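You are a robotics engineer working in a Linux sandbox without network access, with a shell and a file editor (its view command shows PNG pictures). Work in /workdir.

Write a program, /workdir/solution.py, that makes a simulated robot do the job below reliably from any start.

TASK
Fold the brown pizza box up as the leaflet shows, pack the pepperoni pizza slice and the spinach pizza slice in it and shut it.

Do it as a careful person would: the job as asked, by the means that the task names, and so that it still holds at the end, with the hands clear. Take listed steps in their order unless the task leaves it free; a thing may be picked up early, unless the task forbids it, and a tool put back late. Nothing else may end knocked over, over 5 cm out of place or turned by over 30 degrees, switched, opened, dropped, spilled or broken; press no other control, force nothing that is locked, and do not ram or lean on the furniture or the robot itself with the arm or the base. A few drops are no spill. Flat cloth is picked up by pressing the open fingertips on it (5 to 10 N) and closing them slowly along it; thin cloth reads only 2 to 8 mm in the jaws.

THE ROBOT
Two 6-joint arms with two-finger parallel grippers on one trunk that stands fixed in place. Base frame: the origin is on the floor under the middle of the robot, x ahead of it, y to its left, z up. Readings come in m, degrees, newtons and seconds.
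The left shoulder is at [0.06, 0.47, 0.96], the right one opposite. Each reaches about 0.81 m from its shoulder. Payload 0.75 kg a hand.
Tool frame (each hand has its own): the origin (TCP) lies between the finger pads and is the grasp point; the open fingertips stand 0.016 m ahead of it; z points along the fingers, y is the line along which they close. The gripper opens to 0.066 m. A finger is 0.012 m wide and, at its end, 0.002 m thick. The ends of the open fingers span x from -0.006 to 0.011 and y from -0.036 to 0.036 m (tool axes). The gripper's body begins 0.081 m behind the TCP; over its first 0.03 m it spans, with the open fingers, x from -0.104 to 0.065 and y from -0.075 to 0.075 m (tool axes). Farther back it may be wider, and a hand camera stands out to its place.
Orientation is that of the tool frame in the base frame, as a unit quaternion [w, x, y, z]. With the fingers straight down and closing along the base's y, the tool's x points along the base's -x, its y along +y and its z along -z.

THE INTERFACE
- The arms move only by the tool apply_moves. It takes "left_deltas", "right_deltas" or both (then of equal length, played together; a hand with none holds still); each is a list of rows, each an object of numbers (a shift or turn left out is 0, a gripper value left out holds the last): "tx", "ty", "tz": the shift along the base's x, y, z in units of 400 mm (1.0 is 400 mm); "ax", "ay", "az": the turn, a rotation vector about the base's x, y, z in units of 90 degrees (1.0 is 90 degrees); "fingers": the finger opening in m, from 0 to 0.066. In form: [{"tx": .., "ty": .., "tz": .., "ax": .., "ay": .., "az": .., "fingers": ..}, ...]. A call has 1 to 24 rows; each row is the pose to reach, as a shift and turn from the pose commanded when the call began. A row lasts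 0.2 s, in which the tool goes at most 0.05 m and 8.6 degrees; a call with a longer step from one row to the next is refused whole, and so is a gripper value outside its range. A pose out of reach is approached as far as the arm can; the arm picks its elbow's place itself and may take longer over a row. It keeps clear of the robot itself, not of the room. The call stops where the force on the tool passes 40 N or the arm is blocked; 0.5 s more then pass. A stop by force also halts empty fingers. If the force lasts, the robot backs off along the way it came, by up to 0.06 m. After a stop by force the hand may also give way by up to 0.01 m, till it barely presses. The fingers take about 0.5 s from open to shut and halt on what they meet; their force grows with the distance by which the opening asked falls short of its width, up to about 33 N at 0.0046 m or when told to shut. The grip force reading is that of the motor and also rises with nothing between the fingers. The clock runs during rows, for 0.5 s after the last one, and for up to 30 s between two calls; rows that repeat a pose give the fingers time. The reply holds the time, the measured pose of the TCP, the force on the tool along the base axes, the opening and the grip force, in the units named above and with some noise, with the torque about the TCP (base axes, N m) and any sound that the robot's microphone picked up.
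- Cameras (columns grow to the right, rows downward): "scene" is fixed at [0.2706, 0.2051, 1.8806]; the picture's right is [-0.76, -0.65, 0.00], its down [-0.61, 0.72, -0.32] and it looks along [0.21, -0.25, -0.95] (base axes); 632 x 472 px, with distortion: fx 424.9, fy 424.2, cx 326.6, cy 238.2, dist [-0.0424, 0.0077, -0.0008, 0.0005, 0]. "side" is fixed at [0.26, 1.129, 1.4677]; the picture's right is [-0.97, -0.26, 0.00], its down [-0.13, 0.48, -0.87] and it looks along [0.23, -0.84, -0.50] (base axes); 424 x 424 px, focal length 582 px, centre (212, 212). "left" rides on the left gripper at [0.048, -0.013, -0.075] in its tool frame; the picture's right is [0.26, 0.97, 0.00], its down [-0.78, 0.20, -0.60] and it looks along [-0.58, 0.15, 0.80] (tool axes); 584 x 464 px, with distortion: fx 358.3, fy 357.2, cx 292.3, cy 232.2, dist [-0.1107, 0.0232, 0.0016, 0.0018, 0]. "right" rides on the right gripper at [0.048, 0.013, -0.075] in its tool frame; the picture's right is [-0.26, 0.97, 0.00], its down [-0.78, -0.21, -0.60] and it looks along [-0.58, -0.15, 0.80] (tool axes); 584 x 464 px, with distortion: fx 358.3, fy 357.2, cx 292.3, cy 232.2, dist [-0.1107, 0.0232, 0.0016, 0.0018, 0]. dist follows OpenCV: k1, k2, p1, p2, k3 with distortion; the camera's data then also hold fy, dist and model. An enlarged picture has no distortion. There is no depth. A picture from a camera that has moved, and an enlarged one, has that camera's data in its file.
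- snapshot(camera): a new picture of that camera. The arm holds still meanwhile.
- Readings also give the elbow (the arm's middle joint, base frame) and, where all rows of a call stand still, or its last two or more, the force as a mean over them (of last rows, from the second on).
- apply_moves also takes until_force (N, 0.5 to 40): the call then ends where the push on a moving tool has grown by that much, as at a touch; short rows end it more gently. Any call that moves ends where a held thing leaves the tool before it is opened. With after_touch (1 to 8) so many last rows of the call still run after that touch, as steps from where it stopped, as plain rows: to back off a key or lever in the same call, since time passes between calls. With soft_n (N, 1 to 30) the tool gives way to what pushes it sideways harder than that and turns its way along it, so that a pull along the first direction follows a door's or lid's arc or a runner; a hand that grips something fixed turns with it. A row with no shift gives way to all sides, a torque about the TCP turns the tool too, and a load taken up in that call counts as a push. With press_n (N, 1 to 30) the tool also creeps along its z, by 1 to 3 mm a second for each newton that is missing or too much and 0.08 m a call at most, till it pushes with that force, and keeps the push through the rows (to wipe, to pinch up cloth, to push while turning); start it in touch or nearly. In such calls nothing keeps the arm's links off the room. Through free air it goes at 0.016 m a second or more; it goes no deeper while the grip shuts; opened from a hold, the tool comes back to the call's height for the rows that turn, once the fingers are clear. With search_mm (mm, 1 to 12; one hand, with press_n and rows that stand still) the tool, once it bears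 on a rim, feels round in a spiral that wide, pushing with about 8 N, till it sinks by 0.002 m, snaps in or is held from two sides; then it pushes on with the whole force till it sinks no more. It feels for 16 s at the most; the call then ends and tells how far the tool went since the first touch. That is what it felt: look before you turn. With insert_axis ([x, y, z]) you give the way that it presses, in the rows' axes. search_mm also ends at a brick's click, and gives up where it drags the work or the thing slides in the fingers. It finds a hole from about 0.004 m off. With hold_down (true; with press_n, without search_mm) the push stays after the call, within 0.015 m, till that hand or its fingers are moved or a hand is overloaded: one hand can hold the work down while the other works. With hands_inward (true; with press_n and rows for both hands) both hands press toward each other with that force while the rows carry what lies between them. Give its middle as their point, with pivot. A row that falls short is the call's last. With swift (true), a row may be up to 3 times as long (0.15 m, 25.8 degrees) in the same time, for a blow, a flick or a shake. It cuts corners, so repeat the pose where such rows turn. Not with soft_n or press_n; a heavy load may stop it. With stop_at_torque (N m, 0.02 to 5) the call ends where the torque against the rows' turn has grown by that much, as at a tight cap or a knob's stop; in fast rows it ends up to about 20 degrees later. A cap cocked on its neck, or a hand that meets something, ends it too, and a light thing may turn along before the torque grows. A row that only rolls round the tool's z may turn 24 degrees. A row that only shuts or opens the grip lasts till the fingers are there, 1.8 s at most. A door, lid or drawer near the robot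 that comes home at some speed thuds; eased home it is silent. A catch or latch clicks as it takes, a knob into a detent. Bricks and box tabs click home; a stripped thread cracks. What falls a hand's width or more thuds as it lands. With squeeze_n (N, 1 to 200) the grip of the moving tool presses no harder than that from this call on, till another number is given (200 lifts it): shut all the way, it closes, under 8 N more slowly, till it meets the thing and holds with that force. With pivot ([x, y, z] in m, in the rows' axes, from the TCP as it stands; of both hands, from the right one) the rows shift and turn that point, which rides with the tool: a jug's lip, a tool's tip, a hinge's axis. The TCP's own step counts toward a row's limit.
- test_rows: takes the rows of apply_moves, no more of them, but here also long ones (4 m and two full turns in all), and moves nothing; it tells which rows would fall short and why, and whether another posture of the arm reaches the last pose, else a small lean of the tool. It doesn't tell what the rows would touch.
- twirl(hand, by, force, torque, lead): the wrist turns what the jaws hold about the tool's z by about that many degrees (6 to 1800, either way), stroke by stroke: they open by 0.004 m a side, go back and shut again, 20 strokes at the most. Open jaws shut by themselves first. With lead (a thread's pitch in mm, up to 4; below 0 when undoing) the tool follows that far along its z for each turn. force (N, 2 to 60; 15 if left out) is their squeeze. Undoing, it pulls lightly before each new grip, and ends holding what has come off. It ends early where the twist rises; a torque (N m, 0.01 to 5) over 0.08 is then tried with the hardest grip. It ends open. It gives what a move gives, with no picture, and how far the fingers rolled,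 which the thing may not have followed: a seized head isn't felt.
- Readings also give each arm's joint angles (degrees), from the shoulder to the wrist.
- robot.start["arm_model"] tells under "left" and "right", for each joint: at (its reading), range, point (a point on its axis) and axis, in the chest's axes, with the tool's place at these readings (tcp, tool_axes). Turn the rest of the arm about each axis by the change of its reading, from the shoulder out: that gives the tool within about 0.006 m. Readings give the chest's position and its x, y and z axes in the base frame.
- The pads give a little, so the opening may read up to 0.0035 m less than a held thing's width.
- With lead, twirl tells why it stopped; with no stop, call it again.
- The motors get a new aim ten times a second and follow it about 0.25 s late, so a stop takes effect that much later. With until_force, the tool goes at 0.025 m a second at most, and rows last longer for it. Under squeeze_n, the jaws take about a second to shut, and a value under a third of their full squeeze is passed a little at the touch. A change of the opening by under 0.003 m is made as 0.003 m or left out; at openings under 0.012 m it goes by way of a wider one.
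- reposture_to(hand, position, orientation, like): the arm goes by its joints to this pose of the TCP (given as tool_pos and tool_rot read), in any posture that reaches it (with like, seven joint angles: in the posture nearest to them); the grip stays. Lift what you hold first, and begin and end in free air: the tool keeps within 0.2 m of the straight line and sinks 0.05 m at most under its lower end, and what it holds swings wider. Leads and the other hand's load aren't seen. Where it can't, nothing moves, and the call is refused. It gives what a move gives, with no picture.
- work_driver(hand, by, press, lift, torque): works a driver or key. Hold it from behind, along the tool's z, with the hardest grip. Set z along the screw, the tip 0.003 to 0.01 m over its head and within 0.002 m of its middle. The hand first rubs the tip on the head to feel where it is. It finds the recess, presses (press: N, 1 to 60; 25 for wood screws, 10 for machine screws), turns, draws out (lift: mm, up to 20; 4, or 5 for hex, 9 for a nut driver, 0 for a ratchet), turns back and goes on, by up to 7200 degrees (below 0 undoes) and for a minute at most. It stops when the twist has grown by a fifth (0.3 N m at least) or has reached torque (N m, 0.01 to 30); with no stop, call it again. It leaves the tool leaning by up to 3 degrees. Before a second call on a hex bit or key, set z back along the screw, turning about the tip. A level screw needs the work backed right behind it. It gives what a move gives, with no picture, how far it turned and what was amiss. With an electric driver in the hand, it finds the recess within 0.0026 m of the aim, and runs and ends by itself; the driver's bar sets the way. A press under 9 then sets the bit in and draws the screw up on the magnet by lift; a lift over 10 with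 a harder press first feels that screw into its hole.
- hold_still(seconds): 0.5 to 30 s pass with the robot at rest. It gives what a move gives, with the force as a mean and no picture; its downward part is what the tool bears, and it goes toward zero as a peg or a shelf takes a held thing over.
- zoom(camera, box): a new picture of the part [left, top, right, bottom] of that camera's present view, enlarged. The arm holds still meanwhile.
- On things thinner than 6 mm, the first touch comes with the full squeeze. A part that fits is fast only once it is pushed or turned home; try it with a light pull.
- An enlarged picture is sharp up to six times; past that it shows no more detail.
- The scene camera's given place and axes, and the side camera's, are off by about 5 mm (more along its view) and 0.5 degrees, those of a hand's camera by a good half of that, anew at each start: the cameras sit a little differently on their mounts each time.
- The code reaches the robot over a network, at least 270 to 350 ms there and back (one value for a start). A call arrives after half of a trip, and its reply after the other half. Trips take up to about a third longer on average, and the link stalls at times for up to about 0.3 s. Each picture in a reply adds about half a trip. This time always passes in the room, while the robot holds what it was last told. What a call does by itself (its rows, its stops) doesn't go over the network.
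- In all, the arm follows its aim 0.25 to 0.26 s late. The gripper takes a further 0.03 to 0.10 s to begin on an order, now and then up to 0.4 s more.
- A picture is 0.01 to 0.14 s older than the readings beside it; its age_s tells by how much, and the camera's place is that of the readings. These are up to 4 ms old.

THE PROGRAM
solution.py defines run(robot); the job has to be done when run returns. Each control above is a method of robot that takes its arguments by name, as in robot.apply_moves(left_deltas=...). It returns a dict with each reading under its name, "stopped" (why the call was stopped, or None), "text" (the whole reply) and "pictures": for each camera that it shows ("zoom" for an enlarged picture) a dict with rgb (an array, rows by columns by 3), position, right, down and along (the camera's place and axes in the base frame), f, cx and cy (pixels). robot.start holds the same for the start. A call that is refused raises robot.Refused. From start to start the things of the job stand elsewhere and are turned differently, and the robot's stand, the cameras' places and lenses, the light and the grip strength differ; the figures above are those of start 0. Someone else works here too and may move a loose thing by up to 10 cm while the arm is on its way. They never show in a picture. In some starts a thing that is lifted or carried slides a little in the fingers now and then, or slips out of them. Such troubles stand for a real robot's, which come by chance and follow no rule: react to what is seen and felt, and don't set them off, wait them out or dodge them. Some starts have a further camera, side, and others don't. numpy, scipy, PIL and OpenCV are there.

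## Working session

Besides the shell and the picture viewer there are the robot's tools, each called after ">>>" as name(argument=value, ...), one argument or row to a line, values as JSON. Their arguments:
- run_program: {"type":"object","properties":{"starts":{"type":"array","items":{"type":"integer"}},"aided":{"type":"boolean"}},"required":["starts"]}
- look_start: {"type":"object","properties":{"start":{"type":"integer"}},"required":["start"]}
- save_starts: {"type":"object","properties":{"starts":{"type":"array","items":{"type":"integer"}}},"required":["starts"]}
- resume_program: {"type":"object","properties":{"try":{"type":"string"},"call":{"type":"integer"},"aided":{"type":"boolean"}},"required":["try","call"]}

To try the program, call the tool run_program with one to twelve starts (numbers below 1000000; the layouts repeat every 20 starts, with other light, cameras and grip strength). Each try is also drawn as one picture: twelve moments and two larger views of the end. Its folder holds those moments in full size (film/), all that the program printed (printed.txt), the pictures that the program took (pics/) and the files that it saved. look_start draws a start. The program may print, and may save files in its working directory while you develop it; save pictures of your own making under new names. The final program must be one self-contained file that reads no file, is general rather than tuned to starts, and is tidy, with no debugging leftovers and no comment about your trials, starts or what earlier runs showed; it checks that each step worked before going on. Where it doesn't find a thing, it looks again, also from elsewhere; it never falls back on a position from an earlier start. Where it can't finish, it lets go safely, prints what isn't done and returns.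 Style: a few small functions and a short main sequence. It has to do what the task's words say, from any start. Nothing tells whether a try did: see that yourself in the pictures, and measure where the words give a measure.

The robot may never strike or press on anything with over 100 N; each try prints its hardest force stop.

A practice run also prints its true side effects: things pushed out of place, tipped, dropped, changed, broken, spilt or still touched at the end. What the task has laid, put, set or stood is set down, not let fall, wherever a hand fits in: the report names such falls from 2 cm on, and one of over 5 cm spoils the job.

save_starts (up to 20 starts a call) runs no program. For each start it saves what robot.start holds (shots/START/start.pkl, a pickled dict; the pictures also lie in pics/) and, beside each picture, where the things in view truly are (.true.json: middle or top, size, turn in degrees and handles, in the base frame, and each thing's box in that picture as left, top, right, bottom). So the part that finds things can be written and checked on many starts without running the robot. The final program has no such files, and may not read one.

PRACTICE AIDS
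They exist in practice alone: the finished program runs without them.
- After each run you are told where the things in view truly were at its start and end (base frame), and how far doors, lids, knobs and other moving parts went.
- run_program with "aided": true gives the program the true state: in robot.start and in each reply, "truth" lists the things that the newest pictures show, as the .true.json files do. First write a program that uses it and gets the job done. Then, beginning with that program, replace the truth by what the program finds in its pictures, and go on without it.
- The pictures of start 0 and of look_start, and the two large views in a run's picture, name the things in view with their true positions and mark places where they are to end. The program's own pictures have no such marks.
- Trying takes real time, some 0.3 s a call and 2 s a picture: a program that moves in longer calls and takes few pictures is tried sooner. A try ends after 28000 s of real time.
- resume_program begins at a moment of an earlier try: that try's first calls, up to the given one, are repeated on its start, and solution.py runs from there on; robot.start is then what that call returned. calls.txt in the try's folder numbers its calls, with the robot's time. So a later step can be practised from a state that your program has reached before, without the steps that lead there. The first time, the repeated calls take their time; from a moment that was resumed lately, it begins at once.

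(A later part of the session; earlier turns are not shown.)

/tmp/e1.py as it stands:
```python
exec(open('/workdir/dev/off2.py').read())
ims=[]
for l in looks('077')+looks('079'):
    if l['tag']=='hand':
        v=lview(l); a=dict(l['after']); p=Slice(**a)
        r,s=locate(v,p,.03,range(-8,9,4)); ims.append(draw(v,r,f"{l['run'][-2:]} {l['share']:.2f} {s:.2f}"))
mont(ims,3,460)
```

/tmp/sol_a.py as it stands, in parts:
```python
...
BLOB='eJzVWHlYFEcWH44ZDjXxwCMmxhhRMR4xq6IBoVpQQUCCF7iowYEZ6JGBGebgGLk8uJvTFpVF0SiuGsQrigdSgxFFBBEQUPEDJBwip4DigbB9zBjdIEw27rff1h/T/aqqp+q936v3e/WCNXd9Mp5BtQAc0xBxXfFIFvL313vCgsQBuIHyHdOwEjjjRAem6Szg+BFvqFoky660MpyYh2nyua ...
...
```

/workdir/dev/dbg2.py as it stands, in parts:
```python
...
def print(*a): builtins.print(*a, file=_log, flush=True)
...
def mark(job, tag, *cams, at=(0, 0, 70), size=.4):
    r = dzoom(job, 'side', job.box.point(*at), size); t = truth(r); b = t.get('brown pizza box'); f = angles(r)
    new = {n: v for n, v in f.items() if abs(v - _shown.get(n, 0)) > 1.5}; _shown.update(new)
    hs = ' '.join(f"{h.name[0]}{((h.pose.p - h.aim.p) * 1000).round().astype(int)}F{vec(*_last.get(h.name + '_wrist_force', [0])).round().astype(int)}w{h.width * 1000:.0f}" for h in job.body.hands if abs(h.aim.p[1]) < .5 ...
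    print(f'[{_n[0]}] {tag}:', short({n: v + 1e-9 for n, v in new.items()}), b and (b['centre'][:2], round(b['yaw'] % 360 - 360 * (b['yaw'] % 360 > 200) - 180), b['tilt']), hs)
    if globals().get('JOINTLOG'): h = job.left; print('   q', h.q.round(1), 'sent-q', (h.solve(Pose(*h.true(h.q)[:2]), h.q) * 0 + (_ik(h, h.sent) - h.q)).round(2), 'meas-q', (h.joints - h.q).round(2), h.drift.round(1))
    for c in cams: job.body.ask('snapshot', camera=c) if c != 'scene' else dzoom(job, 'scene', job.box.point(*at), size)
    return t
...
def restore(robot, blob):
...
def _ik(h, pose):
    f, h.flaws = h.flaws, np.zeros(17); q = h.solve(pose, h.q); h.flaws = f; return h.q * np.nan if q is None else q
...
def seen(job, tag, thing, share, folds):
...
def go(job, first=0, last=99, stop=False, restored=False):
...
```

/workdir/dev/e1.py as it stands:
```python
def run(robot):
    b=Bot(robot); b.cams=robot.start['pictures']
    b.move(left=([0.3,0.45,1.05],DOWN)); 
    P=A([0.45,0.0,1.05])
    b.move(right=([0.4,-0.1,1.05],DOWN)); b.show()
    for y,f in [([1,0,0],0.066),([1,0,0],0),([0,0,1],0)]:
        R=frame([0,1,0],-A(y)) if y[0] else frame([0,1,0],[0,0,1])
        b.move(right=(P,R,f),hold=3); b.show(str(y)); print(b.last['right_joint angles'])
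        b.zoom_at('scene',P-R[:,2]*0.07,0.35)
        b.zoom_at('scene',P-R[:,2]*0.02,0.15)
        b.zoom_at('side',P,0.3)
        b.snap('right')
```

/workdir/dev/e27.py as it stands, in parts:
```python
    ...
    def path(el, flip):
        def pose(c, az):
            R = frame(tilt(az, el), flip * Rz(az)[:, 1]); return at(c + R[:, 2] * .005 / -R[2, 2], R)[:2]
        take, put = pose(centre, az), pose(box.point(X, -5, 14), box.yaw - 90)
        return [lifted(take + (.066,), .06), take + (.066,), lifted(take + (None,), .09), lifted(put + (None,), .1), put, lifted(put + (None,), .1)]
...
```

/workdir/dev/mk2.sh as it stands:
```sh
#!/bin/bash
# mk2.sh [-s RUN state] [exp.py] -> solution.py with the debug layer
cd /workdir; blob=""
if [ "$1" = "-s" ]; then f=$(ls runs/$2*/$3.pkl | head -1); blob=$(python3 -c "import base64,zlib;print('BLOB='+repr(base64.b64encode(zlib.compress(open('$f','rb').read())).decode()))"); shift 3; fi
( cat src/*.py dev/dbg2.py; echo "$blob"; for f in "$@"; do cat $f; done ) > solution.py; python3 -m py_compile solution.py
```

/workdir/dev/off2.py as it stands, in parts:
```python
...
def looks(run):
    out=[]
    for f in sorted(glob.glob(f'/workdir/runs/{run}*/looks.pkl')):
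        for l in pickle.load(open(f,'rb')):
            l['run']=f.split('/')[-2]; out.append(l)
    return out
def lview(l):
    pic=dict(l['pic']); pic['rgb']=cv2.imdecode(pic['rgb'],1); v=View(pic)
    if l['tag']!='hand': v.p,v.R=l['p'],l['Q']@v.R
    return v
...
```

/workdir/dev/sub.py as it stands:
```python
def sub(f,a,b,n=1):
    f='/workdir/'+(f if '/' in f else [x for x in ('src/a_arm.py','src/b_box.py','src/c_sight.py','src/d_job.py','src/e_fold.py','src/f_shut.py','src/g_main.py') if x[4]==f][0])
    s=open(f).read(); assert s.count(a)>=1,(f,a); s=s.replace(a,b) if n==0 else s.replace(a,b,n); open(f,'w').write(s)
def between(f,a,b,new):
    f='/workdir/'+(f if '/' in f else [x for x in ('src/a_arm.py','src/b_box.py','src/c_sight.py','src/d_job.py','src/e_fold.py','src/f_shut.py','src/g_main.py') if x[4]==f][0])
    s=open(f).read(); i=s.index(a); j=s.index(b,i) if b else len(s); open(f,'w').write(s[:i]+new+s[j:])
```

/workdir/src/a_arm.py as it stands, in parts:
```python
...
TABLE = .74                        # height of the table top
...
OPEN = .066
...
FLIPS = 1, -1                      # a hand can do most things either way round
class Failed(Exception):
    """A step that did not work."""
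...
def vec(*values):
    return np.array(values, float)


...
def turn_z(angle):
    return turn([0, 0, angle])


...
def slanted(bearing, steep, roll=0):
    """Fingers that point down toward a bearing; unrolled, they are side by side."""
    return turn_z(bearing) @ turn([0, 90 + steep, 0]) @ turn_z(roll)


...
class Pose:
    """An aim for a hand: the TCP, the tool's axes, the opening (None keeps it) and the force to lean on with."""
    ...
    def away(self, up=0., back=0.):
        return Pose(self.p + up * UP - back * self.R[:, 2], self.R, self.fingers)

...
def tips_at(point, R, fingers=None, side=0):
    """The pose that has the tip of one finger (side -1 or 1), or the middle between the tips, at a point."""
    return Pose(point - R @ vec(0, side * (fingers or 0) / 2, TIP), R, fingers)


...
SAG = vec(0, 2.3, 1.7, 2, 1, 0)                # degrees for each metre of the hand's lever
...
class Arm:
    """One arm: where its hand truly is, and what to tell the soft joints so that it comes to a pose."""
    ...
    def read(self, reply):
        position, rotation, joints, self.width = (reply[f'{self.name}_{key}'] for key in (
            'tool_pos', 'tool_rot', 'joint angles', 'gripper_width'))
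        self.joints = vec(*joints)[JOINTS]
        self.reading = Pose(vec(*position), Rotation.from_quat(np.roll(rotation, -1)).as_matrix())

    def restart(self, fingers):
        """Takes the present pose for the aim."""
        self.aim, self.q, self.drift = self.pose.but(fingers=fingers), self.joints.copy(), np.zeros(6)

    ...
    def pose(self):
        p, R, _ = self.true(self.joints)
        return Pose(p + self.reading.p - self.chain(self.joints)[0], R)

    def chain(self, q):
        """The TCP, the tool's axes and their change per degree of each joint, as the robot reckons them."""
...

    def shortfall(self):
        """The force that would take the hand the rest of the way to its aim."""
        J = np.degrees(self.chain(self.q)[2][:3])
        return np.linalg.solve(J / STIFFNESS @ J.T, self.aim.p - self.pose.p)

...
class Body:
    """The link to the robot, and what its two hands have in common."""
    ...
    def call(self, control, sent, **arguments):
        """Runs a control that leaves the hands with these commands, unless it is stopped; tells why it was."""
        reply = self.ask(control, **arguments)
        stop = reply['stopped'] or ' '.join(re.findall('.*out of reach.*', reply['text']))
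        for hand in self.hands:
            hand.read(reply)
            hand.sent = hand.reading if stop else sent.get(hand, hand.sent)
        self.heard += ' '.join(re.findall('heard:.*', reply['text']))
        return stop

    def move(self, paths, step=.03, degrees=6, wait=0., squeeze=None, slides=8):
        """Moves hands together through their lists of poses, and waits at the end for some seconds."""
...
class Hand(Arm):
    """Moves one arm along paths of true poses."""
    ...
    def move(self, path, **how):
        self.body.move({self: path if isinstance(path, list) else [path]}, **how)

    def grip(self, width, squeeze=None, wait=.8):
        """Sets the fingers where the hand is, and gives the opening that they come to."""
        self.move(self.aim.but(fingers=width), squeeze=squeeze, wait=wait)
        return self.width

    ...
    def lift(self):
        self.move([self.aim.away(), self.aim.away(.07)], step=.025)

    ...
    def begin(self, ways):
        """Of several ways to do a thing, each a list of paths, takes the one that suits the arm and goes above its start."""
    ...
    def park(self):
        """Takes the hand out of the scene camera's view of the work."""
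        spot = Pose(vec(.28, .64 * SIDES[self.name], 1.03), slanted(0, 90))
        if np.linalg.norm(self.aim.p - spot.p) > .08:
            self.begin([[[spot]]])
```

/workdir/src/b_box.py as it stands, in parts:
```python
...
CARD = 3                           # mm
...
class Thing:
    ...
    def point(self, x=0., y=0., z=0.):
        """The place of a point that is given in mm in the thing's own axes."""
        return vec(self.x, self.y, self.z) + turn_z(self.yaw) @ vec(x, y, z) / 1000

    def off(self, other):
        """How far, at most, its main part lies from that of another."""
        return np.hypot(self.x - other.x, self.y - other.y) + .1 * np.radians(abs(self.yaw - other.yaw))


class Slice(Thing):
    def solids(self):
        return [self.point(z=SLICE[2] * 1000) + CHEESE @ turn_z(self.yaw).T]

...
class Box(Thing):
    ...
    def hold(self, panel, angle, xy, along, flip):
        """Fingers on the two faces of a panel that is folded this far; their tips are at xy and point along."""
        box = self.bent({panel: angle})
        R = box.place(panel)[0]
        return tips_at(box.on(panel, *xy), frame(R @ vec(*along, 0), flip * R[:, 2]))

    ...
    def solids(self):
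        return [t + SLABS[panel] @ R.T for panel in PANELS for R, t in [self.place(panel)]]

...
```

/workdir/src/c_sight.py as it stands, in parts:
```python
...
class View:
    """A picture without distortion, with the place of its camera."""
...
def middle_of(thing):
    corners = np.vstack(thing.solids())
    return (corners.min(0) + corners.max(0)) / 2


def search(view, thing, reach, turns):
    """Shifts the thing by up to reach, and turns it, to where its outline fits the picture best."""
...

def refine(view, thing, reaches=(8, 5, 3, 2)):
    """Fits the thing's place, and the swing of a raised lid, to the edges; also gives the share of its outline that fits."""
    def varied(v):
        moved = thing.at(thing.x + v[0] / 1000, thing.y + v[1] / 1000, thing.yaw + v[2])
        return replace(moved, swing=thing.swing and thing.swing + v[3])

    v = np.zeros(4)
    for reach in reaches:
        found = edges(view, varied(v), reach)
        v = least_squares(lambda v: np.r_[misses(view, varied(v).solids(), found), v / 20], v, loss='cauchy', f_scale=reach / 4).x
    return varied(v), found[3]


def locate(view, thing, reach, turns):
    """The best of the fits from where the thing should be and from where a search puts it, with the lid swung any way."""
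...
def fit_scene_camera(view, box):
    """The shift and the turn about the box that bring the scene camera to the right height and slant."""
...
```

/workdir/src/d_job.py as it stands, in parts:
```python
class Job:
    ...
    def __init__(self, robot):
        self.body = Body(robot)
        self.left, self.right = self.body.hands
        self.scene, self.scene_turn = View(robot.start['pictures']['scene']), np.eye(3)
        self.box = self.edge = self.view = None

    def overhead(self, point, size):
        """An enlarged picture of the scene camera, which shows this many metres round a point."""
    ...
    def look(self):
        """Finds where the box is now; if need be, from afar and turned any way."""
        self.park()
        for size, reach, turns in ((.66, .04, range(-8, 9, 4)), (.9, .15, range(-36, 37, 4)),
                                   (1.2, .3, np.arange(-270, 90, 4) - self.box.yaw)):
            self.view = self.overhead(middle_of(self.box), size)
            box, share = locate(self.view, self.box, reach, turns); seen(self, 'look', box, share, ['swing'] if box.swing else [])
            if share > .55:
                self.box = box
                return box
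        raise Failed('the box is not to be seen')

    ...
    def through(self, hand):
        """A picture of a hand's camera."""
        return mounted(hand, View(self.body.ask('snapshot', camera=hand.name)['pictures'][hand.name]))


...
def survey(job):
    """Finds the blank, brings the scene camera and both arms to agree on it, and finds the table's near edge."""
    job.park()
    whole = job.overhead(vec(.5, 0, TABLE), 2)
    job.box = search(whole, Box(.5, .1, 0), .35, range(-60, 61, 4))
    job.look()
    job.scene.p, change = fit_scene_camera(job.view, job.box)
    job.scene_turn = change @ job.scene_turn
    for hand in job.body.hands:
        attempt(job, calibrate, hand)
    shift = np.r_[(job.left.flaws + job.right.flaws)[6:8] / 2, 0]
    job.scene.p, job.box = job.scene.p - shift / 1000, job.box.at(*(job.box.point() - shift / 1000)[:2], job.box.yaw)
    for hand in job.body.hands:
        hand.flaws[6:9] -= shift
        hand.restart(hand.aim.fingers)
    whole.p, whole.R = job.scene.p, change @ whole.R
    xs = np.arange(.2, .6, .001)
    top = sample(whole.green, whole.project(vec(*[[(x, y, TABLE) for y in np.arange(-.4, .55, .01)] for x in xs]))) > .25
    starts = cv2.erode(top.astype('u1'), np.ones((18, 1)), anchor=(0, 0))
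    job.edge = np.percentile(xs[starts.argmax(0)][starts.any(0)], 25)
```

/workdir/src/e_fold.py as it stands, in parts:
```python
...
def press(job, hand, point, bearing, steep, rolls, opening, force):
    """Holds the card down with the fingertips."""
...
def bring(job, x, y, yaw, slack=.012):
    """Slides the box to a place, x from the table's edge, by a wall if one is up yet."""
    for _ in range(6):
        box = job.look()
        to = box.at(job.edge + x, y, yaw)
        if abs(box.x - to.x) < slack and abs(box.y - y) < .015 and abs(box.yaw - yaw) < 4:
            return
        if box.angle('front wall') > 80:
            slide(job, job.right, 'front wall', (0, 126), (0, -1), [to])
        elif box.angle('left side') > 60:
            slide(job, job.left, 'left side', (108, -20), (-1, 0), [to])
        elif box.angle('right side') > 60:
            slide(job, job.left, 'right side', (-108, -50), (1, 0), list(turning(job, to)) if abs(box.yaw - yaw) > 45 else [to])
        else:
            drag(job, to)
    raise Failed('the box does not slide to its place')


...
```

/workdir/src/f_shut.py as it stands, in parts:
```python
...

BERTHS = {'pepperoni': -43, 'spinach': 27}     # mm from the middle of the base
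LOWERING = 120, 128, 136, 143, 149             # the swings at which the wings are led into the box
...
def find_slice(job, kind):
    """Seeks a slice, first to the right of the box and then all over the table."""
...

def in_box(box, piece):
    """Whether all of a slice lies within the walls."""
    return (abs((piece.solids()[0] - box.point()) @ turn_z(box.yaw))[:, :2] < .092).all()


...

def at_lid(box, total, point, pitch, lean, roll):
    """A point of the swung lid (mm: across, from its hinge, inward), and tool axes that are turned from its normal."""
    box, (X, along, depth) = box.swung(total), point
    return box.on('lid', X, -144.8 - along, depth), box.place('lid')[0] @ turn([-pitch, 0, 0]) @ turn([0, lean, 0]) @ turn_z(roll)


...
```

View /workdir/pics/m.png

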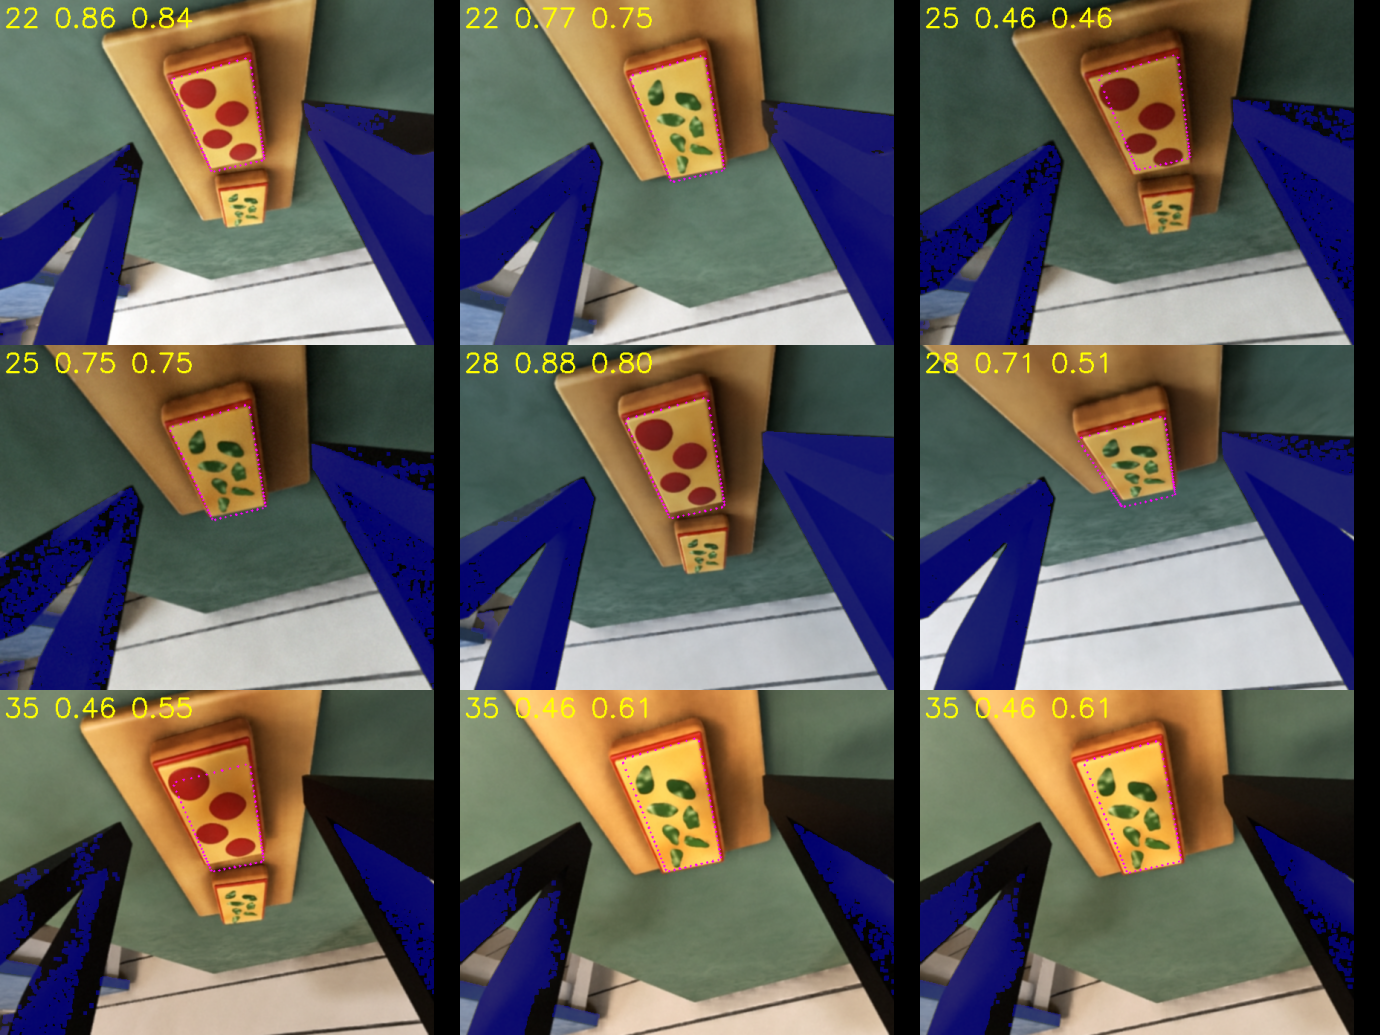

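```bash
cd /workdir; python3 - <<'E'
exec(open('/workdir/dev/sub.py').read())
between('c','def refine(','    for reach in reaches','''def refine(view, thing, reaches=(8, 5, 3, 2)):
    """Fits the thing's place, a raised lid's swing and, from close by, its height; also gives the share of its outline that fits."""
    def varied(v):
        return replace(thing, x=thing.x + v[0] / 1000, y=thing.y + v[1] / 1000, z=thing.z + close * v[2] / 1000,
                       yaw=thing.yaw + v[3], swing=thing.swing and thing.swing + v[4])

    v, close = np.zeros(5), np.linalg.norm(view.p - thing.point()) < .4
''')
sub('f',"BERTHS = {'pepperoni': -43, 'spinach': 27}     # mm from the middle of the base",
 "# Where the middle of a slice goes and how far it may reach, in mm from the middle of the base toward the front wall.\nBERTHS = {'pepperoni': (-43, -10), 'spinach': (27, 92)}")
between('f','def in_box','def at_lid','''def packed(box, piece, kind):
    """Whether all of a slice lies within the walls, and leaves room for the next."""
    X, Y, _ = 1000 * ((piece.solids()[0] - box.point()) @ turn_z(box.yaw)).T
    return abs(X).max() < 92 and Y.min() > -92 and Y.max() < BERTHS[kind][1]


def carry(hand, take, path):
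    """Grips a slice lightly and takes it along a path; if it is held up on the way, it goes back."""
    hand.move([take.away(.03), take], step=.015)
    if not .036 < hand.grip(0, squeeze=4, wait=1.6) < .058:
        raise Failed('the fingers missed the slice')
    try:
        hand.move([take.away(.03), *path], step=.015, slides=0)
    except Failed:
        hand.restart(0)
        if hand.grip(0, wait=1.6) > .036:
            hand.move([pose.away(path[0].p[2] - pose.p[2]) for pose in (hand.aim, take)] + [take], step=.015)
        raise


def pack(job, kind):
    """Lays a slice across the box."""
    def astride(point, bearing, steep, roll):
        R = slanted(bearing, steep, roll)
        return tips_at(point - R[:, 2] * .005 / R[2, 2], R)

    def way(steep, roll):
        take, berth = astride(piece.point(z=10), piece.yaw, steep, roll), BERTHS[kind][0]
        entry = np.clip(1000 * (take.p - job.box.point()) @ turn_z(job.box.yaw)[:, 1], berth, 160)
        return ([Pose(take.p + take.R @ vec(.025, 0, -.085), take.R, OPEN)], [take],
                [astride(job.box.point(steep - 80, Y, z), job.box.yaw + 180, steep, roll) for Y, z in ((entry, 78), (berth, 78), (berth, 14))])

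    bring(job, .068, .005, -160)
    hand, piece = job.right, find_slice(job, kind)
    if packed(job.box, piece, kind):
        return
    above, [take], path = hand.begin([way(80, 180)] + [way(steep, 0) for steep in (80, 70, 62, 55, 48)])
    hand.move(above, wait=.2)
    near, share = locate(job.through(hand), piece, .03, range(-8, 9, 4)); seen(job, 'hand', near, share, ()); print('      z', round(near.z - piece.z, 4))
    if share < .4 or near.off(piece) > .025:
        raise Failed(f'the {kind} slice has been moved')
    Q = turn_z(near.yaw - piece.yaw)
    carry(hand, Pose(near.point() + Q @ (take.p - piece.point()), Q @ take.R), path); mark(job, 'put')
    hand.grip(.062)
    hand.lift()
    if not packed(job.look(), find_slice(job, kind), kind):
        raise Failed(f'the {kind} slice is not in its place in the box')


''')
E
python3 /tmp/e1.py; cat >> /tmp/e1.py <<'E'
for l in looks('077')+looks('079'):
    if l['tag']=='hand':
        v=lview(l); p=Slice(**l['after']); r,s=locate(v,p,.03,range(-8,9,4)); print(l['run'],round(l['share'],2),round(s,2),((r.point()-p.point())*1000).round(1))
E
python3 /tmp/e1.py
```

```text
077_start22 0.86 0.84 [ 0.  -8.3 -1.6]
077_start22 0.77 0.77 [-0.3 -6.5 -1. ]
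077_start25 0.46 0.88 [-9.8 -3.6 12.2]
077_start25 0.75 0.75 [-1.  -1.7  0.1]
077_start28 0.88 0.78 [-14.   -8.5  -3.2]
077_start28 0.71 0.7 [-11.  -12.1  -6.5]
079_start35 0.46 0.86 [-18.9  -5.5   9.5]
079_start35 0.46 0.75 [-13.6   4.9  10.6]
079_start35 0.46 0.75 [-13.9   4.9  10.7]
```

```bash
cd /workdir; python3 - <<'E'
exec(open('/workdir/dev/sub.py').read())
between('f','def carry','def pack(','''def carry(hand, take, put):
    """Grips a slice lightly and takes it over the wall to its place; if it is held up on the way, it goes back."""
    def raised(pose):
        return pose.away(put.p[2] + .062 - pose.p[2])

    hand.move([take.away(.03), take], step=.015)
    if not .036 < hand.grip(0, squeeze=4, wait=1.6) < .058:
        raise Failed('the fingers missed the slice')
    try:
        hand.move([raised(take), raised(put), put], step=.015, slides=0)
    except Failed:
        hand.restart(0)
        if hand.grip(0, wait=1.6) > .036:
            hand.move([raised(hand.aim), raised(take), take], step=.015)
        raise


''')
between('f','    def way(steep, roll):','    bring(job, .068, .005','''    def way(steep, roll):
        take = astride(piece.point(z=10), piece.yaw, steep, roll)
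        put = astride(job.box.point(steep - 80, BERTHS[kind][0], 14), job.box.yaw + 180, steep, roll)
        return [Pose(take.p + take.R @ vec(.025, 0, -.085), take.R, OPEN)], [take, take.away(.06), put.away(.07), put]

''')
sub('f','above, [take], path =','above, (take, *_, put) =')
sub('f','Q @ take.R), path)','Q @ take.R), put)')
E
sed -n '/^def roll_front/,/^def raise_back/p' src/e_fold.py | tail -42
```

```text
            return tips_at(tip, R, np.clip(opening, 0, OPEN), -flip)

        first = tips_at(box.point(-5, 182, 42), box.facing(-90, 65, -90 * flip), OPEN, -flip)
        return ([first.away(.08), first],
                [on_inner(*stage, 65, 70, Y) for *stage, Y in ((40, 42, 2, 165), (55, 44, 2, 165), (72, 48, 3, 170), (86, 54, 4, 178))],
                [on_inner(*stage) for stage in ((89, 62, 8, 68, 40), (89, 70, 14, 70, 30), (89, 80, 15, 72, 25), (89, 85, 20, 75, 20),
                                                (89, 87, 30, 78, 15), (89, 89, 38, 80, 10), (89, 91, 48, 83, 6), (89, 93, 57, 87, 2))],
                [tips_at(box.point(-5, 93, z), box.facing(-90, steep, -90 * flip), 0.) for z, steep in ((17, 93), (24, 73), (20, 90))])

    behind, rising, rolling, (straddling, rocked, astride) = hand.begin([way(flip) for flip in FLIPS])
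    hand.move(behind)
    hand.move(rising, step=.005); mark(job, 'risen')
    job.body.follow({hand: rolling}, 14); mark(job, f'rolled {hand.aim.push.round(1)}')
    for _ in range(4):
        hand.move(straddling.but(fingers=.026), step=.003)
        hand.grip(0, squeeze=200); mark(job, 'pinched')
        hand.move(rocked, degrees=2, wait=.8); mark(job, 'rocked')
        if hand.width < .016:
            hand.move(astride, degrees=3, wait=.4); mark(job, 'astride')
        if hand.width < .011:
            break
    else:
        raise Failed('the inner wall does not go down')
    hand.move(astride.but(push=-17 * UP), squeeze=12, wait=1.2); mark(job, 'down')
    hand.move(hand.pose, wait=.4); mark(job, 'open')
    hand.release(.04)
    job.left.lift()
    job.check({'front wall': 90, 'wall top': 90, 'inner wall': 90, 'left side': 89, 'right side': 89})


def lock_front(job):
    """Presses the ridge of the front wall down, by its middle and by its inner edge, till the tabs are home in their slots."""
    for Y in (90, 85):
        job.look()
        press(job, job.right, (-10, Y, 53), -90, 90, (0, 180), .05, 17)
        job.right.move(job.right.aim, wait=1.2); mark(job, 'pressed')
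        job.right.lift()
    if job.body.heard.count('click') < 2:
        raise Failed('the tabs have not clicked home')


def raise_back(job):
```

```bash
cd /workdir; sed -n '/MISS/,$p' runs/078_start26/log.txt | head -8 | cut -c1-150; grep -h " look " runs/07[6-9]*/log.txt | awk '{print $4}' | sort -n | head -30 | xargs; grep -h " confirm " runs/07[6-9]*/log.txt | awk '{print $4}' | sort -n | head -10 | xargs
```

```text
[378] MISS:  ([0.398, 0.081], -187, 0) l[-2 -3 -1]F[-1  1  4]w45 r[ -4  -6 -16]F[5 6 2]w24
[388]   look (0.400,0.076,-188) 0.48 d=[ 0.8 -6. ] -1.0 
[389]   look (0.400,0.075,-188) 0.47 d=[ 1.3 -6.5] -0.7 
[390]   look (0.400,0.076,-188) 0.53 d=[ 0.9 -6.2] -0.9 
roll_front: the box is not to be seen
[391] MISS:  ([0.399, 0.082], -187, 0) 
[393]   look (0.399,0.076,-188) 0.47 d=[ 0.5 -6. ] -1.0 
[394]   look (0.397,0.076,-189) 0.50 d=[-2.4 -6.1] -1.6 
0.47 0.47 0.47 0.47 0.48 0.50 0.53 0.53 0.54 0.54 0.58 0.58 0.58 0.65 0.66 0.67 0.68 0.73 0.74 0.75 0.75 0.76 0.77 0.77 0.77 0.77 0.78 0.78 0.79 0.79
0.66 0.66 0.70 0.75 0.76 0.76 0.77 0.78 0.78 0.79
```

```bash
cd /workdir; grep -E " look .* 0\.[56][0-9] " runs/07[7-9]*/log.txt | grep -v 078_start26 | cut -c1-150;  grep -B3 -E " look .* 0\.5[0-9] " runs/07[6-9]*/log.txt | grep -v 078_start26 | cut -c1-150 | head -20
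```

```text
runs/077_start22/log.txt:[4]   look (0.487,0.187,4) 0.65 d=[ 9.3 -8.3] 0.7 
runs/077_start26/log.txt:[4]   look (0.493,0.250,-9) 0.58 d=[6.9 3.3] -0.7 
runs/078_start34/log.txt:[4]   look (0.547,0.226,-12) 0.68 d=[  9.4 -10.6] -0.3 
runs/078_start35/log.txt:[4]   look (0.473,0.240,-11) 0.54 d=[-4.3  9.8] -0.2 
runs/078_start35/log.txt:[5]   look (0.472,0.240,-11) 0.58 d=[-4.6  9.7] -0.5 
runs/077_start26/log.txt:[4]   look (0.493,0.250,-9) 0.58 d=[6.9 3.3] -0.7 
--
--
--
--
runs/078_start35/log.txt:[4]   look (0.473,0.240,-11) 0.54 d=[-4.3  9.8] -0.2 
runs/078_start35/log.txt:[5]   look (0.472,0.240,-11) 0.58 d=[-4.6  9.7] -0.5 
```

```bash
cd /workdir; python3 - <<'E'
exec(open('/workdir/dev/sub.py').read())
between('d','        for size, reach, turns in','            self.view =','''        for size, reach, turns, enough in ((.66, .04, range(-8, 9, 4), .65), (.9, .15, range(-36, 37, 4), .6),
                                           (1.2, .3, np.arange(-270, 90, 4) - self.box.yaw, .45)):
''')
sub('d','if share > .55:','if share > enough:')
sub('d','''        self.scene, self.scene_turn = View(robot.start['pictures']['scene']), np.eye(3)
        self.box = self.edge = self.view = None''','''        self.scene = self.scene_turn = self.view = self.box = self.edge = None''')
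between('d','''    job.park()
    whole =''','    for hand in job.body.hands:\n        attempt','''    job.park()
    job.scene, job.scene_turn = View(job.body.robot.start['pictures']['scene']), np.eye(3)
    whole = job.overhead(vec(.5, 0, TABLE), 2)
    box = search(whole, Box(.5, .1, 0), .35, range(-60, 61, 4))
    view = job.overhead(middle_of(box), .66)
    job.box = locate(view, box, .04, range(-8, 9, 4))[0]
    job.scene.p, job.scene_turn = fit_scene_camera(view, job.box)
''')
sub('d','change @ whole.R','job.scene_turn @ whole.R')
E
sed -n '/== 7/,/== 8/p' runs/078_start27/log.txt | cut -c1-160; grep "SAVED s7" runs/078_start27/log.txt; ls runs/078_start27/pics | sed -n '1,400p' | grep -E "^(38|39)" | xargs
```

```text
== 7 roll_front
[350]   look (0.391,0.080,-188) 0.98 d=[-3.4 -4.4] -0.5 
[353]   confirm (0.390,0.080,-188) 0.96 d=[-3.5 -4.5] -0.6 
[359] risen: fw=77 iw=3 wt=64 ([0.394, 0.084], -187, 0) l[-1  1 -2]F[-1  2 15]w45 r[ 3 -3  2]F[-6 -9  2]w65
STOP 376 stopped in row 1 (right hand): the held thing left the tool; the commanded pose is now the measured one
[378] rolled [ 1.6 -2.1 -2. ]: fw=88 iw=51 lfe=90 ls=90 rs=90 wt=97 ([0.394, 0.084], -186, 0) l[-1  1 -1]F[-1  0  7]w45 r[-1  1  1]F[-9 -9  0]w28
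STOP 379 stopped in row 2 (right hand): the held thing left the tool; the commanded pose is now the measured one
[382] pinched: fw=91 iw=61 lfe=92 rfe=92 ([0.396, 0.084], -186, 0) l[ 0  1 -1]F[ 4 -2  8]w45 r[ 3  4 14]F[6 8 8]w17
[384] rocked: fw=89 iw=64 lfe=90 rfe=90 ([0.396, 0.085], -186, 0) l[ 0  2 -1]F[ 4 -2  8]w45 r[ 2  2 10]F[ 9 11 -6]w14
[386] astride:  ([0.397, 0.086], -185, 0) l[ 0  3 -1]F[ 3 -1  7]w45 r[ 5  3 15]F[-10 -17   6]w14
[389] pinched: fw=91 iw=69 lfe=92 rfe=92 wt=90 ([0.398, 0.086], -185, 0) l[ 1  3 -1]F[ 2 -1  8]w45 r[ 5  5 17]F[6 8 9]w15
[391] rocked: fw=89 iw=73 lfe=90 rfe=90 ([0.397, 0.086], -185, 0) l[ 1  3 -1]F[2 0 8]w45 r[ 4  3 13]F[ 9 12 -6]w13
[393] astride:  ([0.398, 0.087], -185, 0) l[ 1  4 -1]F[2 1 9]w45 r[ 5  3 17]F[-11 -16   7]w13
[396] pinched: wt=89 ([0.398, 0.087], -185, 0) l[ 1  4 -1]F[3 0 8]w45 r[ 4  6 18]F[-11 -16   6]w14
[398] rocked: iw=111 ls=88 rs=88 wt=56 ([0.398, 0.087], -185, 0) l[ 1  4 -1]F[ 1  1 10]w45 r[ 4  4 13]F[ 8  9 -3]w12
HEARD 399 ['heard: click, click']
[400] astride: fw=90 iw=101 wt=80 ([0.398, 0.087], -185, 0) l[ 1  4 -1]F[2 1 8]w45 r[ 3  3 15]F[-11 -19   6]w9
[402] down:  ([0.398, 0.087], -185, 0) l[ 0  3 -1]F[2 0 8]w45 r[0 2 1]F[ 2  3 12]w9
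[404] open:  ([0.398, 0.087], -185, 0) l[ 0  3 -1]F[2 0 9]w45 r[-2 -1 -5]F[ 1  2 -6]w30
[412]   look (0.395,0.081,-186) 0.96 d=[-2.3 -5.9] -0.8 
      check -0.309
SAVED s8 at call 412
== 8 lock_front
SAVED s7 at call 349
389_zoom.json 389_zoom.png 398_zoom.json 398_zoom.png 399_zoom.json 399_zoom.png
```

```bash
cd /workdir; cat > dev/x1.py <<'E'
def run(robot):
    job=restore(robot,BLOB); job.look(); L,R=job.left,job.right
    _call=Body.call
    def call(self,control,sent,**k):
        q0={h:h.joints.copy() for h in self.hands}; stop=_call(self,control,sent,**k)
        if stop:
            print(_last['reply']['text'])
            for h in self.hands: print(h.name,'dq',(h.joints-q0[h]).round(2),'lever',np.degrees(h.chain(h.joints)[2][2]).round(3))
        return stop
    Body.call=call
    for i in range(2):
        press(job, R, (15, 20, CARD), -90, 70, (90, -90), 0., 7); mark(job,'pressed')
        box=job.box
        take(job, L, [[[box.hold('left side', 85, (112, -20), (-1, 0), flip)]] for flip in FLIPS], 3)
        up=L.aim.away(.05); mark(job,'taken')
        L.move(up, step=.01, wait=.6); mark(job,'up'); print('lead', (_ik(L,L.sent)-L.joints).round(2), (_ik(R,R.sent)-R.joints).round(2))
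        L.move([up.away(.02),up.away(.04)], wait=.6); mark(job,'up more'); print('lead', (_ik(L,L.sent)-L.joints).round(2))
        L.move([up.away(.02),up], wait=.6); mark(job,'down'); print('lead', (_ik(L,L.sent)-L.joints).round(2))
        R.lift(); R.move(R.aim,wait=.4); mark(job,'lifted');  print('lead', (_ik(R,R.sent)-R.joints).round(2), 'want', (_ik(R,R.sent)-R.q).round(2))
        job.look()
E
dev/mk2.sh -s 078_start27 s7 dev/x1.py
```

```text
(no output)
```

>>> resume_program(
  try="078_start27",
  call=349,
  aided=true,
)

```text
start 27: the program crashed; ended at 774 s after 25 calls; force stops 1, the hardest at 40 N; side effects: none; picture: runs/081_start27/film.png
truly, at the start (base frame, m): brown pizza box middle [0.487, 0.235, 0.741], turned 170.0 degrees; pepperoni pizza slice middle [0.524, -0.237, 0.763], turned -94.0 degrees; brown pizza box inside top [0.487, 0.233, 0.743], turned 170.0 degrees; spinach pizza slice middle [0.658, -0.254, 0.763], turned -101.0 degrees; brown pizza box right back ear middle [0.352, 0.137, 0.741], turned to 0.0 degrees (shut 90.0, open 0.0); brown pizza box right side middle [0.373, 0.255, 0.741], turned to 0.0 degrees (shut 90.0, open 0.0); brown pizza box back wall middle [0.466, 0.116, 0.741], turned to -0.0 degrees (shut 90.0, open 0.0); brown pizza box right lid wing middle [0.34, 0.017, 0.741], turned to 0.0 degrees (shut 90.0, open 0.0); brown pizza box right front ear middle [0.395, 0.375, 0.741], turned to -0.0 degrees (shut 90.0, open 0.0); brown pizza box lid middle [0.445, 0.002, 0.741], turned to 0.0 degrees (shut 90.0, open 0.0); brown pizza box front wall middle [0.508, 0.353, 0.741], turned to -0.0 degrees (shut 90.0, open 0.0); brown pizza box left back ear middle [0.579, 0.096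, 0.741], turned to 0.0 degrees (shut 90.0, open 0.0); brown pizza box left side middle [0.601, 0.214, 0.741], turned to 0.0 degrees (shut 90.0, open 0.0); brown pizza box wall top middle [0.513, 0.38, 0.741], turned to -0.0 degrees (shut 90.0, open 0.0); brown pizza box inner wall middle [0.518, 0.407, 0.741], turned to 0.0 degrees (shut 90.0, open 0.0); brown pizza box left lid wing middle [0.549, -0.02, 0.741], turned to 0.0 degrees (shut 90.0, open 0.0)
truly, at the end (base frame, m): brown pizza box middle [0.394, 0.085, 0.741], turned -7.0 degrees; pepperoni pizza slice middle [0.524, -0.237, 0.763], turned -94.0 degrees; brown pizza box inside top [0.394, 0.086, 0.743], turned -7.0 degrees; spinach pizza slice middle [0.658, -0.254, 0.763], turned -101.0 degrees; brown pizza box left side middle [0.3, 0.096, 0.765], turned to 82.6 degrees (shut 90.0, open 0.0); brown pizza box left front ear middle [0.318, -0.001, 0.769], turned to 87.9 degrees (shut 90.0, open 0.0); brown pizza box front wall middle [0.38, -0.032, 0.754], turned to 30.2 degrees (shut 90.0, open 0.0); brown pizza box right front ear middle [0.448, -0.016, 0.769], turned to 89.6 degrees (shut 90.0, open 0.0); brown pizza box inner wall middle [0.377, -0.059, 0.795], turned to 1.4 degrees (shut 90.0, open 0.0); brown pizza box right side middle [0.488, 0.073, 0.765], turned to 82.5 degrees (shut 90.0, open 0.0); brown pizza box wall top middle [0.378, -0.053, 0.769], turned to 46.9 degrees (shut 90.0, open 0.0); brown pizza box left back ear middle [0.338, 0.186, 0.769], turned to 88.4 degrees (shut 90.0, open 0.0); brown pizza box right back ear middle [0.473, 0.169, 0.769], turned to 90.1 degrees (shut 90.0, open 0.0); brown pizza box back wall middle [0.409, 0.205, 0.742], turned to 0.0 degrees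 (shut 90.0, open 0.0); brown pizza box lid middle [0.423, 0.319, 0.742], turned to -0.0 degrees (shut 90.0, open 0.0); brown pizza box left lid wing middle [0.318, 0.335, 0.742], turned to 0.8 degrees (shut 90.0, open 0.0)
truly, parts that move: brown pizza box right back ear turns from 90 (shut) to 0 (open) degrees: 0 at the start, -12.9 to 157.8 on the way, 90.1 at the end; brown pizza box right side turns from 90 (shut) to 0 (open) degrees: 0 at the start, 0 to 140.7 on the way, 82.5 at the end; brown pizza box back wall turns from 90 (shut) to 0 (open) degrees: -0 at the start, -1.4 to 0.6 on the way, 0 at the end; brown pizza box right lid wing turns from 90 (shut) to 0 (open) degrees: 0 at the start, 0 to 0.6 on the way, 0.5 at the end; brown pizza box right front ear turns from 90 (shut) to 0 (open) degrees: -0 at the start, -12.9 to 158.4 on the way, 89.6 at the end; brown pizza box lid turns from 90 (shut) to 0 (open) degrees: 0 at the start, -1.3 to 0.2 on the way, -0 at the end; brown pizza box front wall turns from 90 (shut) to 0 (open) degrees: -0 at the start, -1.6 to 79.3 on the way, 30.2 at the end; brown pizza box left back ear turns from 90 (shut) to 0 (open) degrees: 0 at the start, -12.6 to 156 on the way, 88.4 at the end
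Traceback (most recent call last):
  File "solution.py", line 1346, in run
    job.look()
    ~~~~~~~~^^
  File "solution.py", line 651, in look
    self.park()
    ~~~~~~~~~^^
  File "solution.py", line 684, in park
    hand.park()
    ~~~~~~~~~^^
  File "solution.py", line 336, in park
    self.begin([[[spot]]])
    ~~~~~~~~~~^^^^^^^^^^^^
  File "solution.py", line 323, in begin
    self.move(self.aloft(self.aim))
    ~~~~~~~~~^^^^^^^^^^^^^^^^^^^^^^
  File "solution.py", line 286, in move
    self.body.move({self: path if isinstance(path, list) else [path]}, **how)
    ~~~~~~~~~~~~~~^^^^^^^^^^^^^^^^^^^^^^^^^^^^^^^^^^^^^^^^^^^^^^^^^^^^^^^^^^^
  File "solution.py", line 244, in move
    self.play(rows + rows[-1:] * round(wait / .2), {'squeeze_n': squeeze} if squeeze else {}, slides)
    ~~~~~~~~~^^^^^^^^^^^^^^^^^^^^^^^^^^^^^^^^^^^^^^^^^^^^^^^^^^^^^^^^^^^^^^^^^^^^^^^^^^^^^^^^^^^^^^^^
  File "solution.py", line 273, in play
    raise Failed(f'a move was stopped: {stop}')
<run_path>.Failed: a move was stopped: stopped in row 3 (right hand): the force on the tool passed its limit at 40 N (the readings are from after the stop); the commanded pose is now the measured one
```

```bash
cd /workdir; grep -v -E "confirm|SAVED|TEXT|^truth|^chest" runs/081*/log.txt | sed -E 's/(ls|rs|lfe|rfe|lbe|rbe|fw)=[0-9]+ //g' | cut -c1-170 | head -70
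```

```text
[1]   look (0.391,0.080,-188) 0.98 d=[-3.5 -4.3] -0.5 
[6] pressed: wt=47 ([0.394, 0.085], -187, 0) r[-1  2  0]F[-3 -4 12]w0
[12] taken: ([0.394, 0.084], -187, 0) l[ 3 -5 14]F[-4  5 25]w4 r[0 2 0]F[-1 -3 13]w0
STOP 13 stopped in row 7 (left hand): the held thing left the tool; the commanded pose is now the measured one
t: 756.8
left_tool_pos: [0.3003, 0.1155, 0.8299]
left_tool_rot: [0.042, 0.75, 0.659, 0.031]
left_wrist_force: [0.4, 0.7, 0.3]
left_wrist_torque: [-0.03, 0.07, 0.04]
left_gripper_width: 0.0
left_grip_force: 23.2
left_joint angles: [57.9, 23.7, 0.0, 103.7, -5.8, 48.5, -35.8]
left_elbow: [0.153, 0.322, 1.211]
right_tool_pos: [0.3733, 0.0669, 0.7607]
right_tool_rot: [-0.189, 0.98, -0.063, 0.012]
right_wrist_force: [1.6, 1.8, 2.8]
right_wrist_torque: [-0.06, 0.15, -0.01]
right_gripper_width: 0.0
right_grip_force: 23.0
right_joint angles: [56.7, 56.6, 0.0, 59.0, 13.2, 45.4, -123.7]
right_elbow: [0.215, -0.2331, 1.076]
left joints allow a turn about the tool's z of: [140.0, -20.0]
stopped in row 7 (left hand): the held thing left the tool; the commanded pose is now the measured one
left dq [-0.1 -4.5 -1.1  0.9  7.6 -2.6] lever [-0.    -0.428 -0.253 -0.012 -0.014  0.   ]
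right dq [ 0.   0.   0.  -0.1  0.  -0.8] lever [ 0.    -0.621 -0.337  0.029 -0.062  0.   ]
[15] up: ([0.394, 0.085], -187, 0) l[ 1 -3  7]F[ 0  1 -6]w0 r[0 2 0]F[2 2 4]w0
lead [-0.17 -0.95 -0.56 -0.03  0.01 -0.2 ] [ 0.15  0.54  0.89 -0.4   0.01  0.14]
[17] up more:  ([0.394, 0.085], -187, 0) l[ 3 -5  9]F[ 0  0 -6]w0 r[0 2 0]F[1 2 4]w0
lead [-0.14 -1.19  0.05  0.11 -0.22 -0.3 ]
[19] down:  ([0.394, 0.085], -187, 0) l[ 2 -3  6]F[ 2 -2  4]w0 r[0 2 0]F[1 2 5]w0
lead [-0.17  0.56  0.1   0.06 -0.03 -0.3 ]
[22] lifted:  ([0.394, 0.085], -187, 0) l[ 2 -4  8]F[ 1 -1  9]w0 r[ -1  -4 -25]F[ 11  17 -24]w0
lead [ 0.03 -5.35  0.17  0.54 -0.51 -0.02] want [ 0.11 -2.44 -1.06 -0.15  0.19  0.15]
STOP 25 stopped in row 3 (right hand): the force on the tool passed its limit at 40 N (the readings are from after the stop); the commanded pose is now the measured one
t: 773.3
left_tool_pos: [0.275, 0.6477, 1.0248]
left_tool_rot: [0.0, -0.001, 1.0, 0.004]
left_wrist_force: [-0.1, -0.2, 0.4]
left_wrist_torque: [0.0, 0.13, -0.03]
left_gripper_width: 0.0
left_grip_force: 22.5
left_joint angles: [-39.4, -14.8, 0.0, 112.6, -0.3, 82.0, -39.3]
left_elbow: [0.0449, 0.4581, 1.2651]
right_tool_pos: [0.3722, 0.0662, 0.8202]
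right_tool_rot: [-0.171, 0.983, -0.063, 0.006]
right_wrist_force: [5.0, 7.0, 0.0]
right_wrist_torque: [-0.18, 0.18, 0.01]
right_gripper_width: 0.0
right_grip_force: 0.0
right_joint angles: [56.9, 52.1, 0.0, 55.1, 10.8, 55.6, -120.6]
right_elbow: [0.2091, -0.2409, 1.097]
right joints allow a turn about the tool's z of: [290.0, -50.0]
stops so far: 1, the hardest at 40 N
stopped in row 3 (right hand): the force on the tool passed its limit at 40 N (the readings are from after the stop); the commanded pose is now the measured one
left dq [-0.2  0.   0.1  0.   0.   0. ] lever [ 0.    -0.279 -0.298 -0.001 -0.001  0.   ]
right dq [ 0.  -0.1 -1.3 -0.2  2.   0.7] lever [ 0.    -0.62  -0.347  0.03  -0.057  0.   ]
```

```bash
cd /workdir; python3 - <<'E'
exec(open('/workdir/dev/sub.py').read())
sub('a','hand.sent = hand.reading if stop else sent.get(hand, hand.sent)','hand.sent = hand.halted() if stop else sent.get(hand, hand.sent)')
sub('a','''    def shortfall(self):''','''    def halted(self):
        """The command that a stop leaves: it holds the arm where it is, against its weight."""
        return Pose(*self.chain(self.joints + SAG * np.degrees(self.chain(self.joints)[2][2]))[:2])

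    def shortfall(self):''')
sub('e','for _ in range(4):\n        hand.move(straddling','for _ in range(6):\n        hand.move(straddling')
E
cat > dev/x1.py <<'E'
def run(robot):
    job=restore(robot,BLOB); _grip=Hand.grip; n=[0]
    def grip(self,width,squeeze=None,wait=.8):
        w=_grip(self,width,squeeze,wait)
        if squeeze==200 and not n[0]: n[0]=1; mark(job,'pinched'); raise Failed('test')
        return w
    Hand.grip=grip
    go(job,7,8,restored=True)
E
dev/mk2.sh -s 078_start27 s7 dev/x1.py
```

```text
(no output)
```

>>> resume_program(
  try="078_start27",
  call=349,
  aided=true,
)

```text
start 27: the program ran to its end; ended at 823 s after 60 calls; force stops 0; side effects: none; picture: runs/082_start27/film.png
truly, at the start (base frame, m): brown pizza box middle [0.487, 0.235, 0.741], turned 170.0 degrees; pepperoni pizza slice middle [0.524, -0.237, 0.763], turned -94.0 degrees; brown pizza box inside top [0.487, 0.233, 0.743], turned 170.0 degrees; spinach pizza slice middle [0.658, -0.254, 0.763], turned -101.0 degrees; brown pizza box right back ear middle [0.352, 0.137, 0.741], turned to 0.0 degrees (shut 90.0, open 0.0); brown pizza box right side middle [0.373, 0.255, 0.741], turned to 0.0 degrees (shut 90.0, open 0.0); brown pizza box back wall middle [0.466, 0.116, 0.741], turned to -0.0 degrees (shut 90.0, open 0.0); brown pizza box right lid wing middle [0.34, 0.017, 0.741], turned to 0.0 degrees (shut 90.0, open 0.0); brown pizza box right front ear middle [0.395, 0.375, 0.741], turned to -0.0 degrees (shut 90.0, open 0.0); brown pizza box lid middle [0.445, 0.002, 0.741], turned to 0.0 degrees (shut 90.0, open 0.0); brown pizza box front wall middle [0.508, 0.353, 0.741], turned to -0.0 degrees (shut 90.0, open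 0.0); brown pizza box left back ear middle [0.579, 0.096, 0.741], turned to 0.0 degrees (shut 90.0, open 0.0); brown pizza box left side middle [0.601, 0.214, 0.741], turned to 0.0 degrees (shut 90.0, open 0.0); brown pizza box wall top middle [0.513, 0.38, 0.741], turned to -0.0 degrees (shut 90.0, open 0.0); brown pizza box inner wall middle [0.518, 0.407, 0.741], turned to 0.0 degrees (shut 90.0, open 0.0); brown pizza box left lid wing middle [0.549, -0.02, 0.741], turned to 0.0 degrees (shut 90.0, open 0.0)
truly, at the end (base frame, m): brown pizza box middle [0.07, -0.53, 0.06], turned 172.0 degrees; pepperoni pizza slice middle [0.524, -0.238, 0.763], turned -93.0 degrees; brown pizza box inside top [0.071, -0.528, 0.058], turned 172.0 degrees; spinach pizza slice middle [0.658, -0.254, 0.763], turned -101.0 degrees
truly, parts that move: brown pizza box right back ear turns from 90 (shut) to 0 (open) degrees: 0 at the start, 0 to 90.1 on the way, 85.8 at the end; brown pizza box right side turns from 90 (shut) to 0 (open) degrees: 0 at the start, 0 to 91.7 on the way, 89.1 at the end; brown pizza box back wall turns from 90 (shut) to 0 (open) degrees: -0 at the start, -0 to 2.4 on the way, 2.4 at the end; brown pizza box right lid wing turns from 90 (shut) to 0 (open) degrees: 0 at the start, 0 to 0.5 on the way, 0.5 at the end; brown pizza box right front ear turns from 90 (shut) to 0 (open) degrees: -0 at the start, -0 to 100.6 on the way, 89.4 at the end; brown pizza box lid turns from 90 (shut) to 0 (open) degrees: 0 at the start, -0.2 to 2.4 on the way, 2.4 at the end; brown pizza box front wall turns from 90 (shut) to 0 (open) degrees: -0 at the start, -0 to 90.1 on the way, 87.3 at the end; brown pizza box left back ear turns from 90 (shut) to 0 (open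) degrees: 0 at the start, 0 to 88.4 on the way, 87.2 at the end
```

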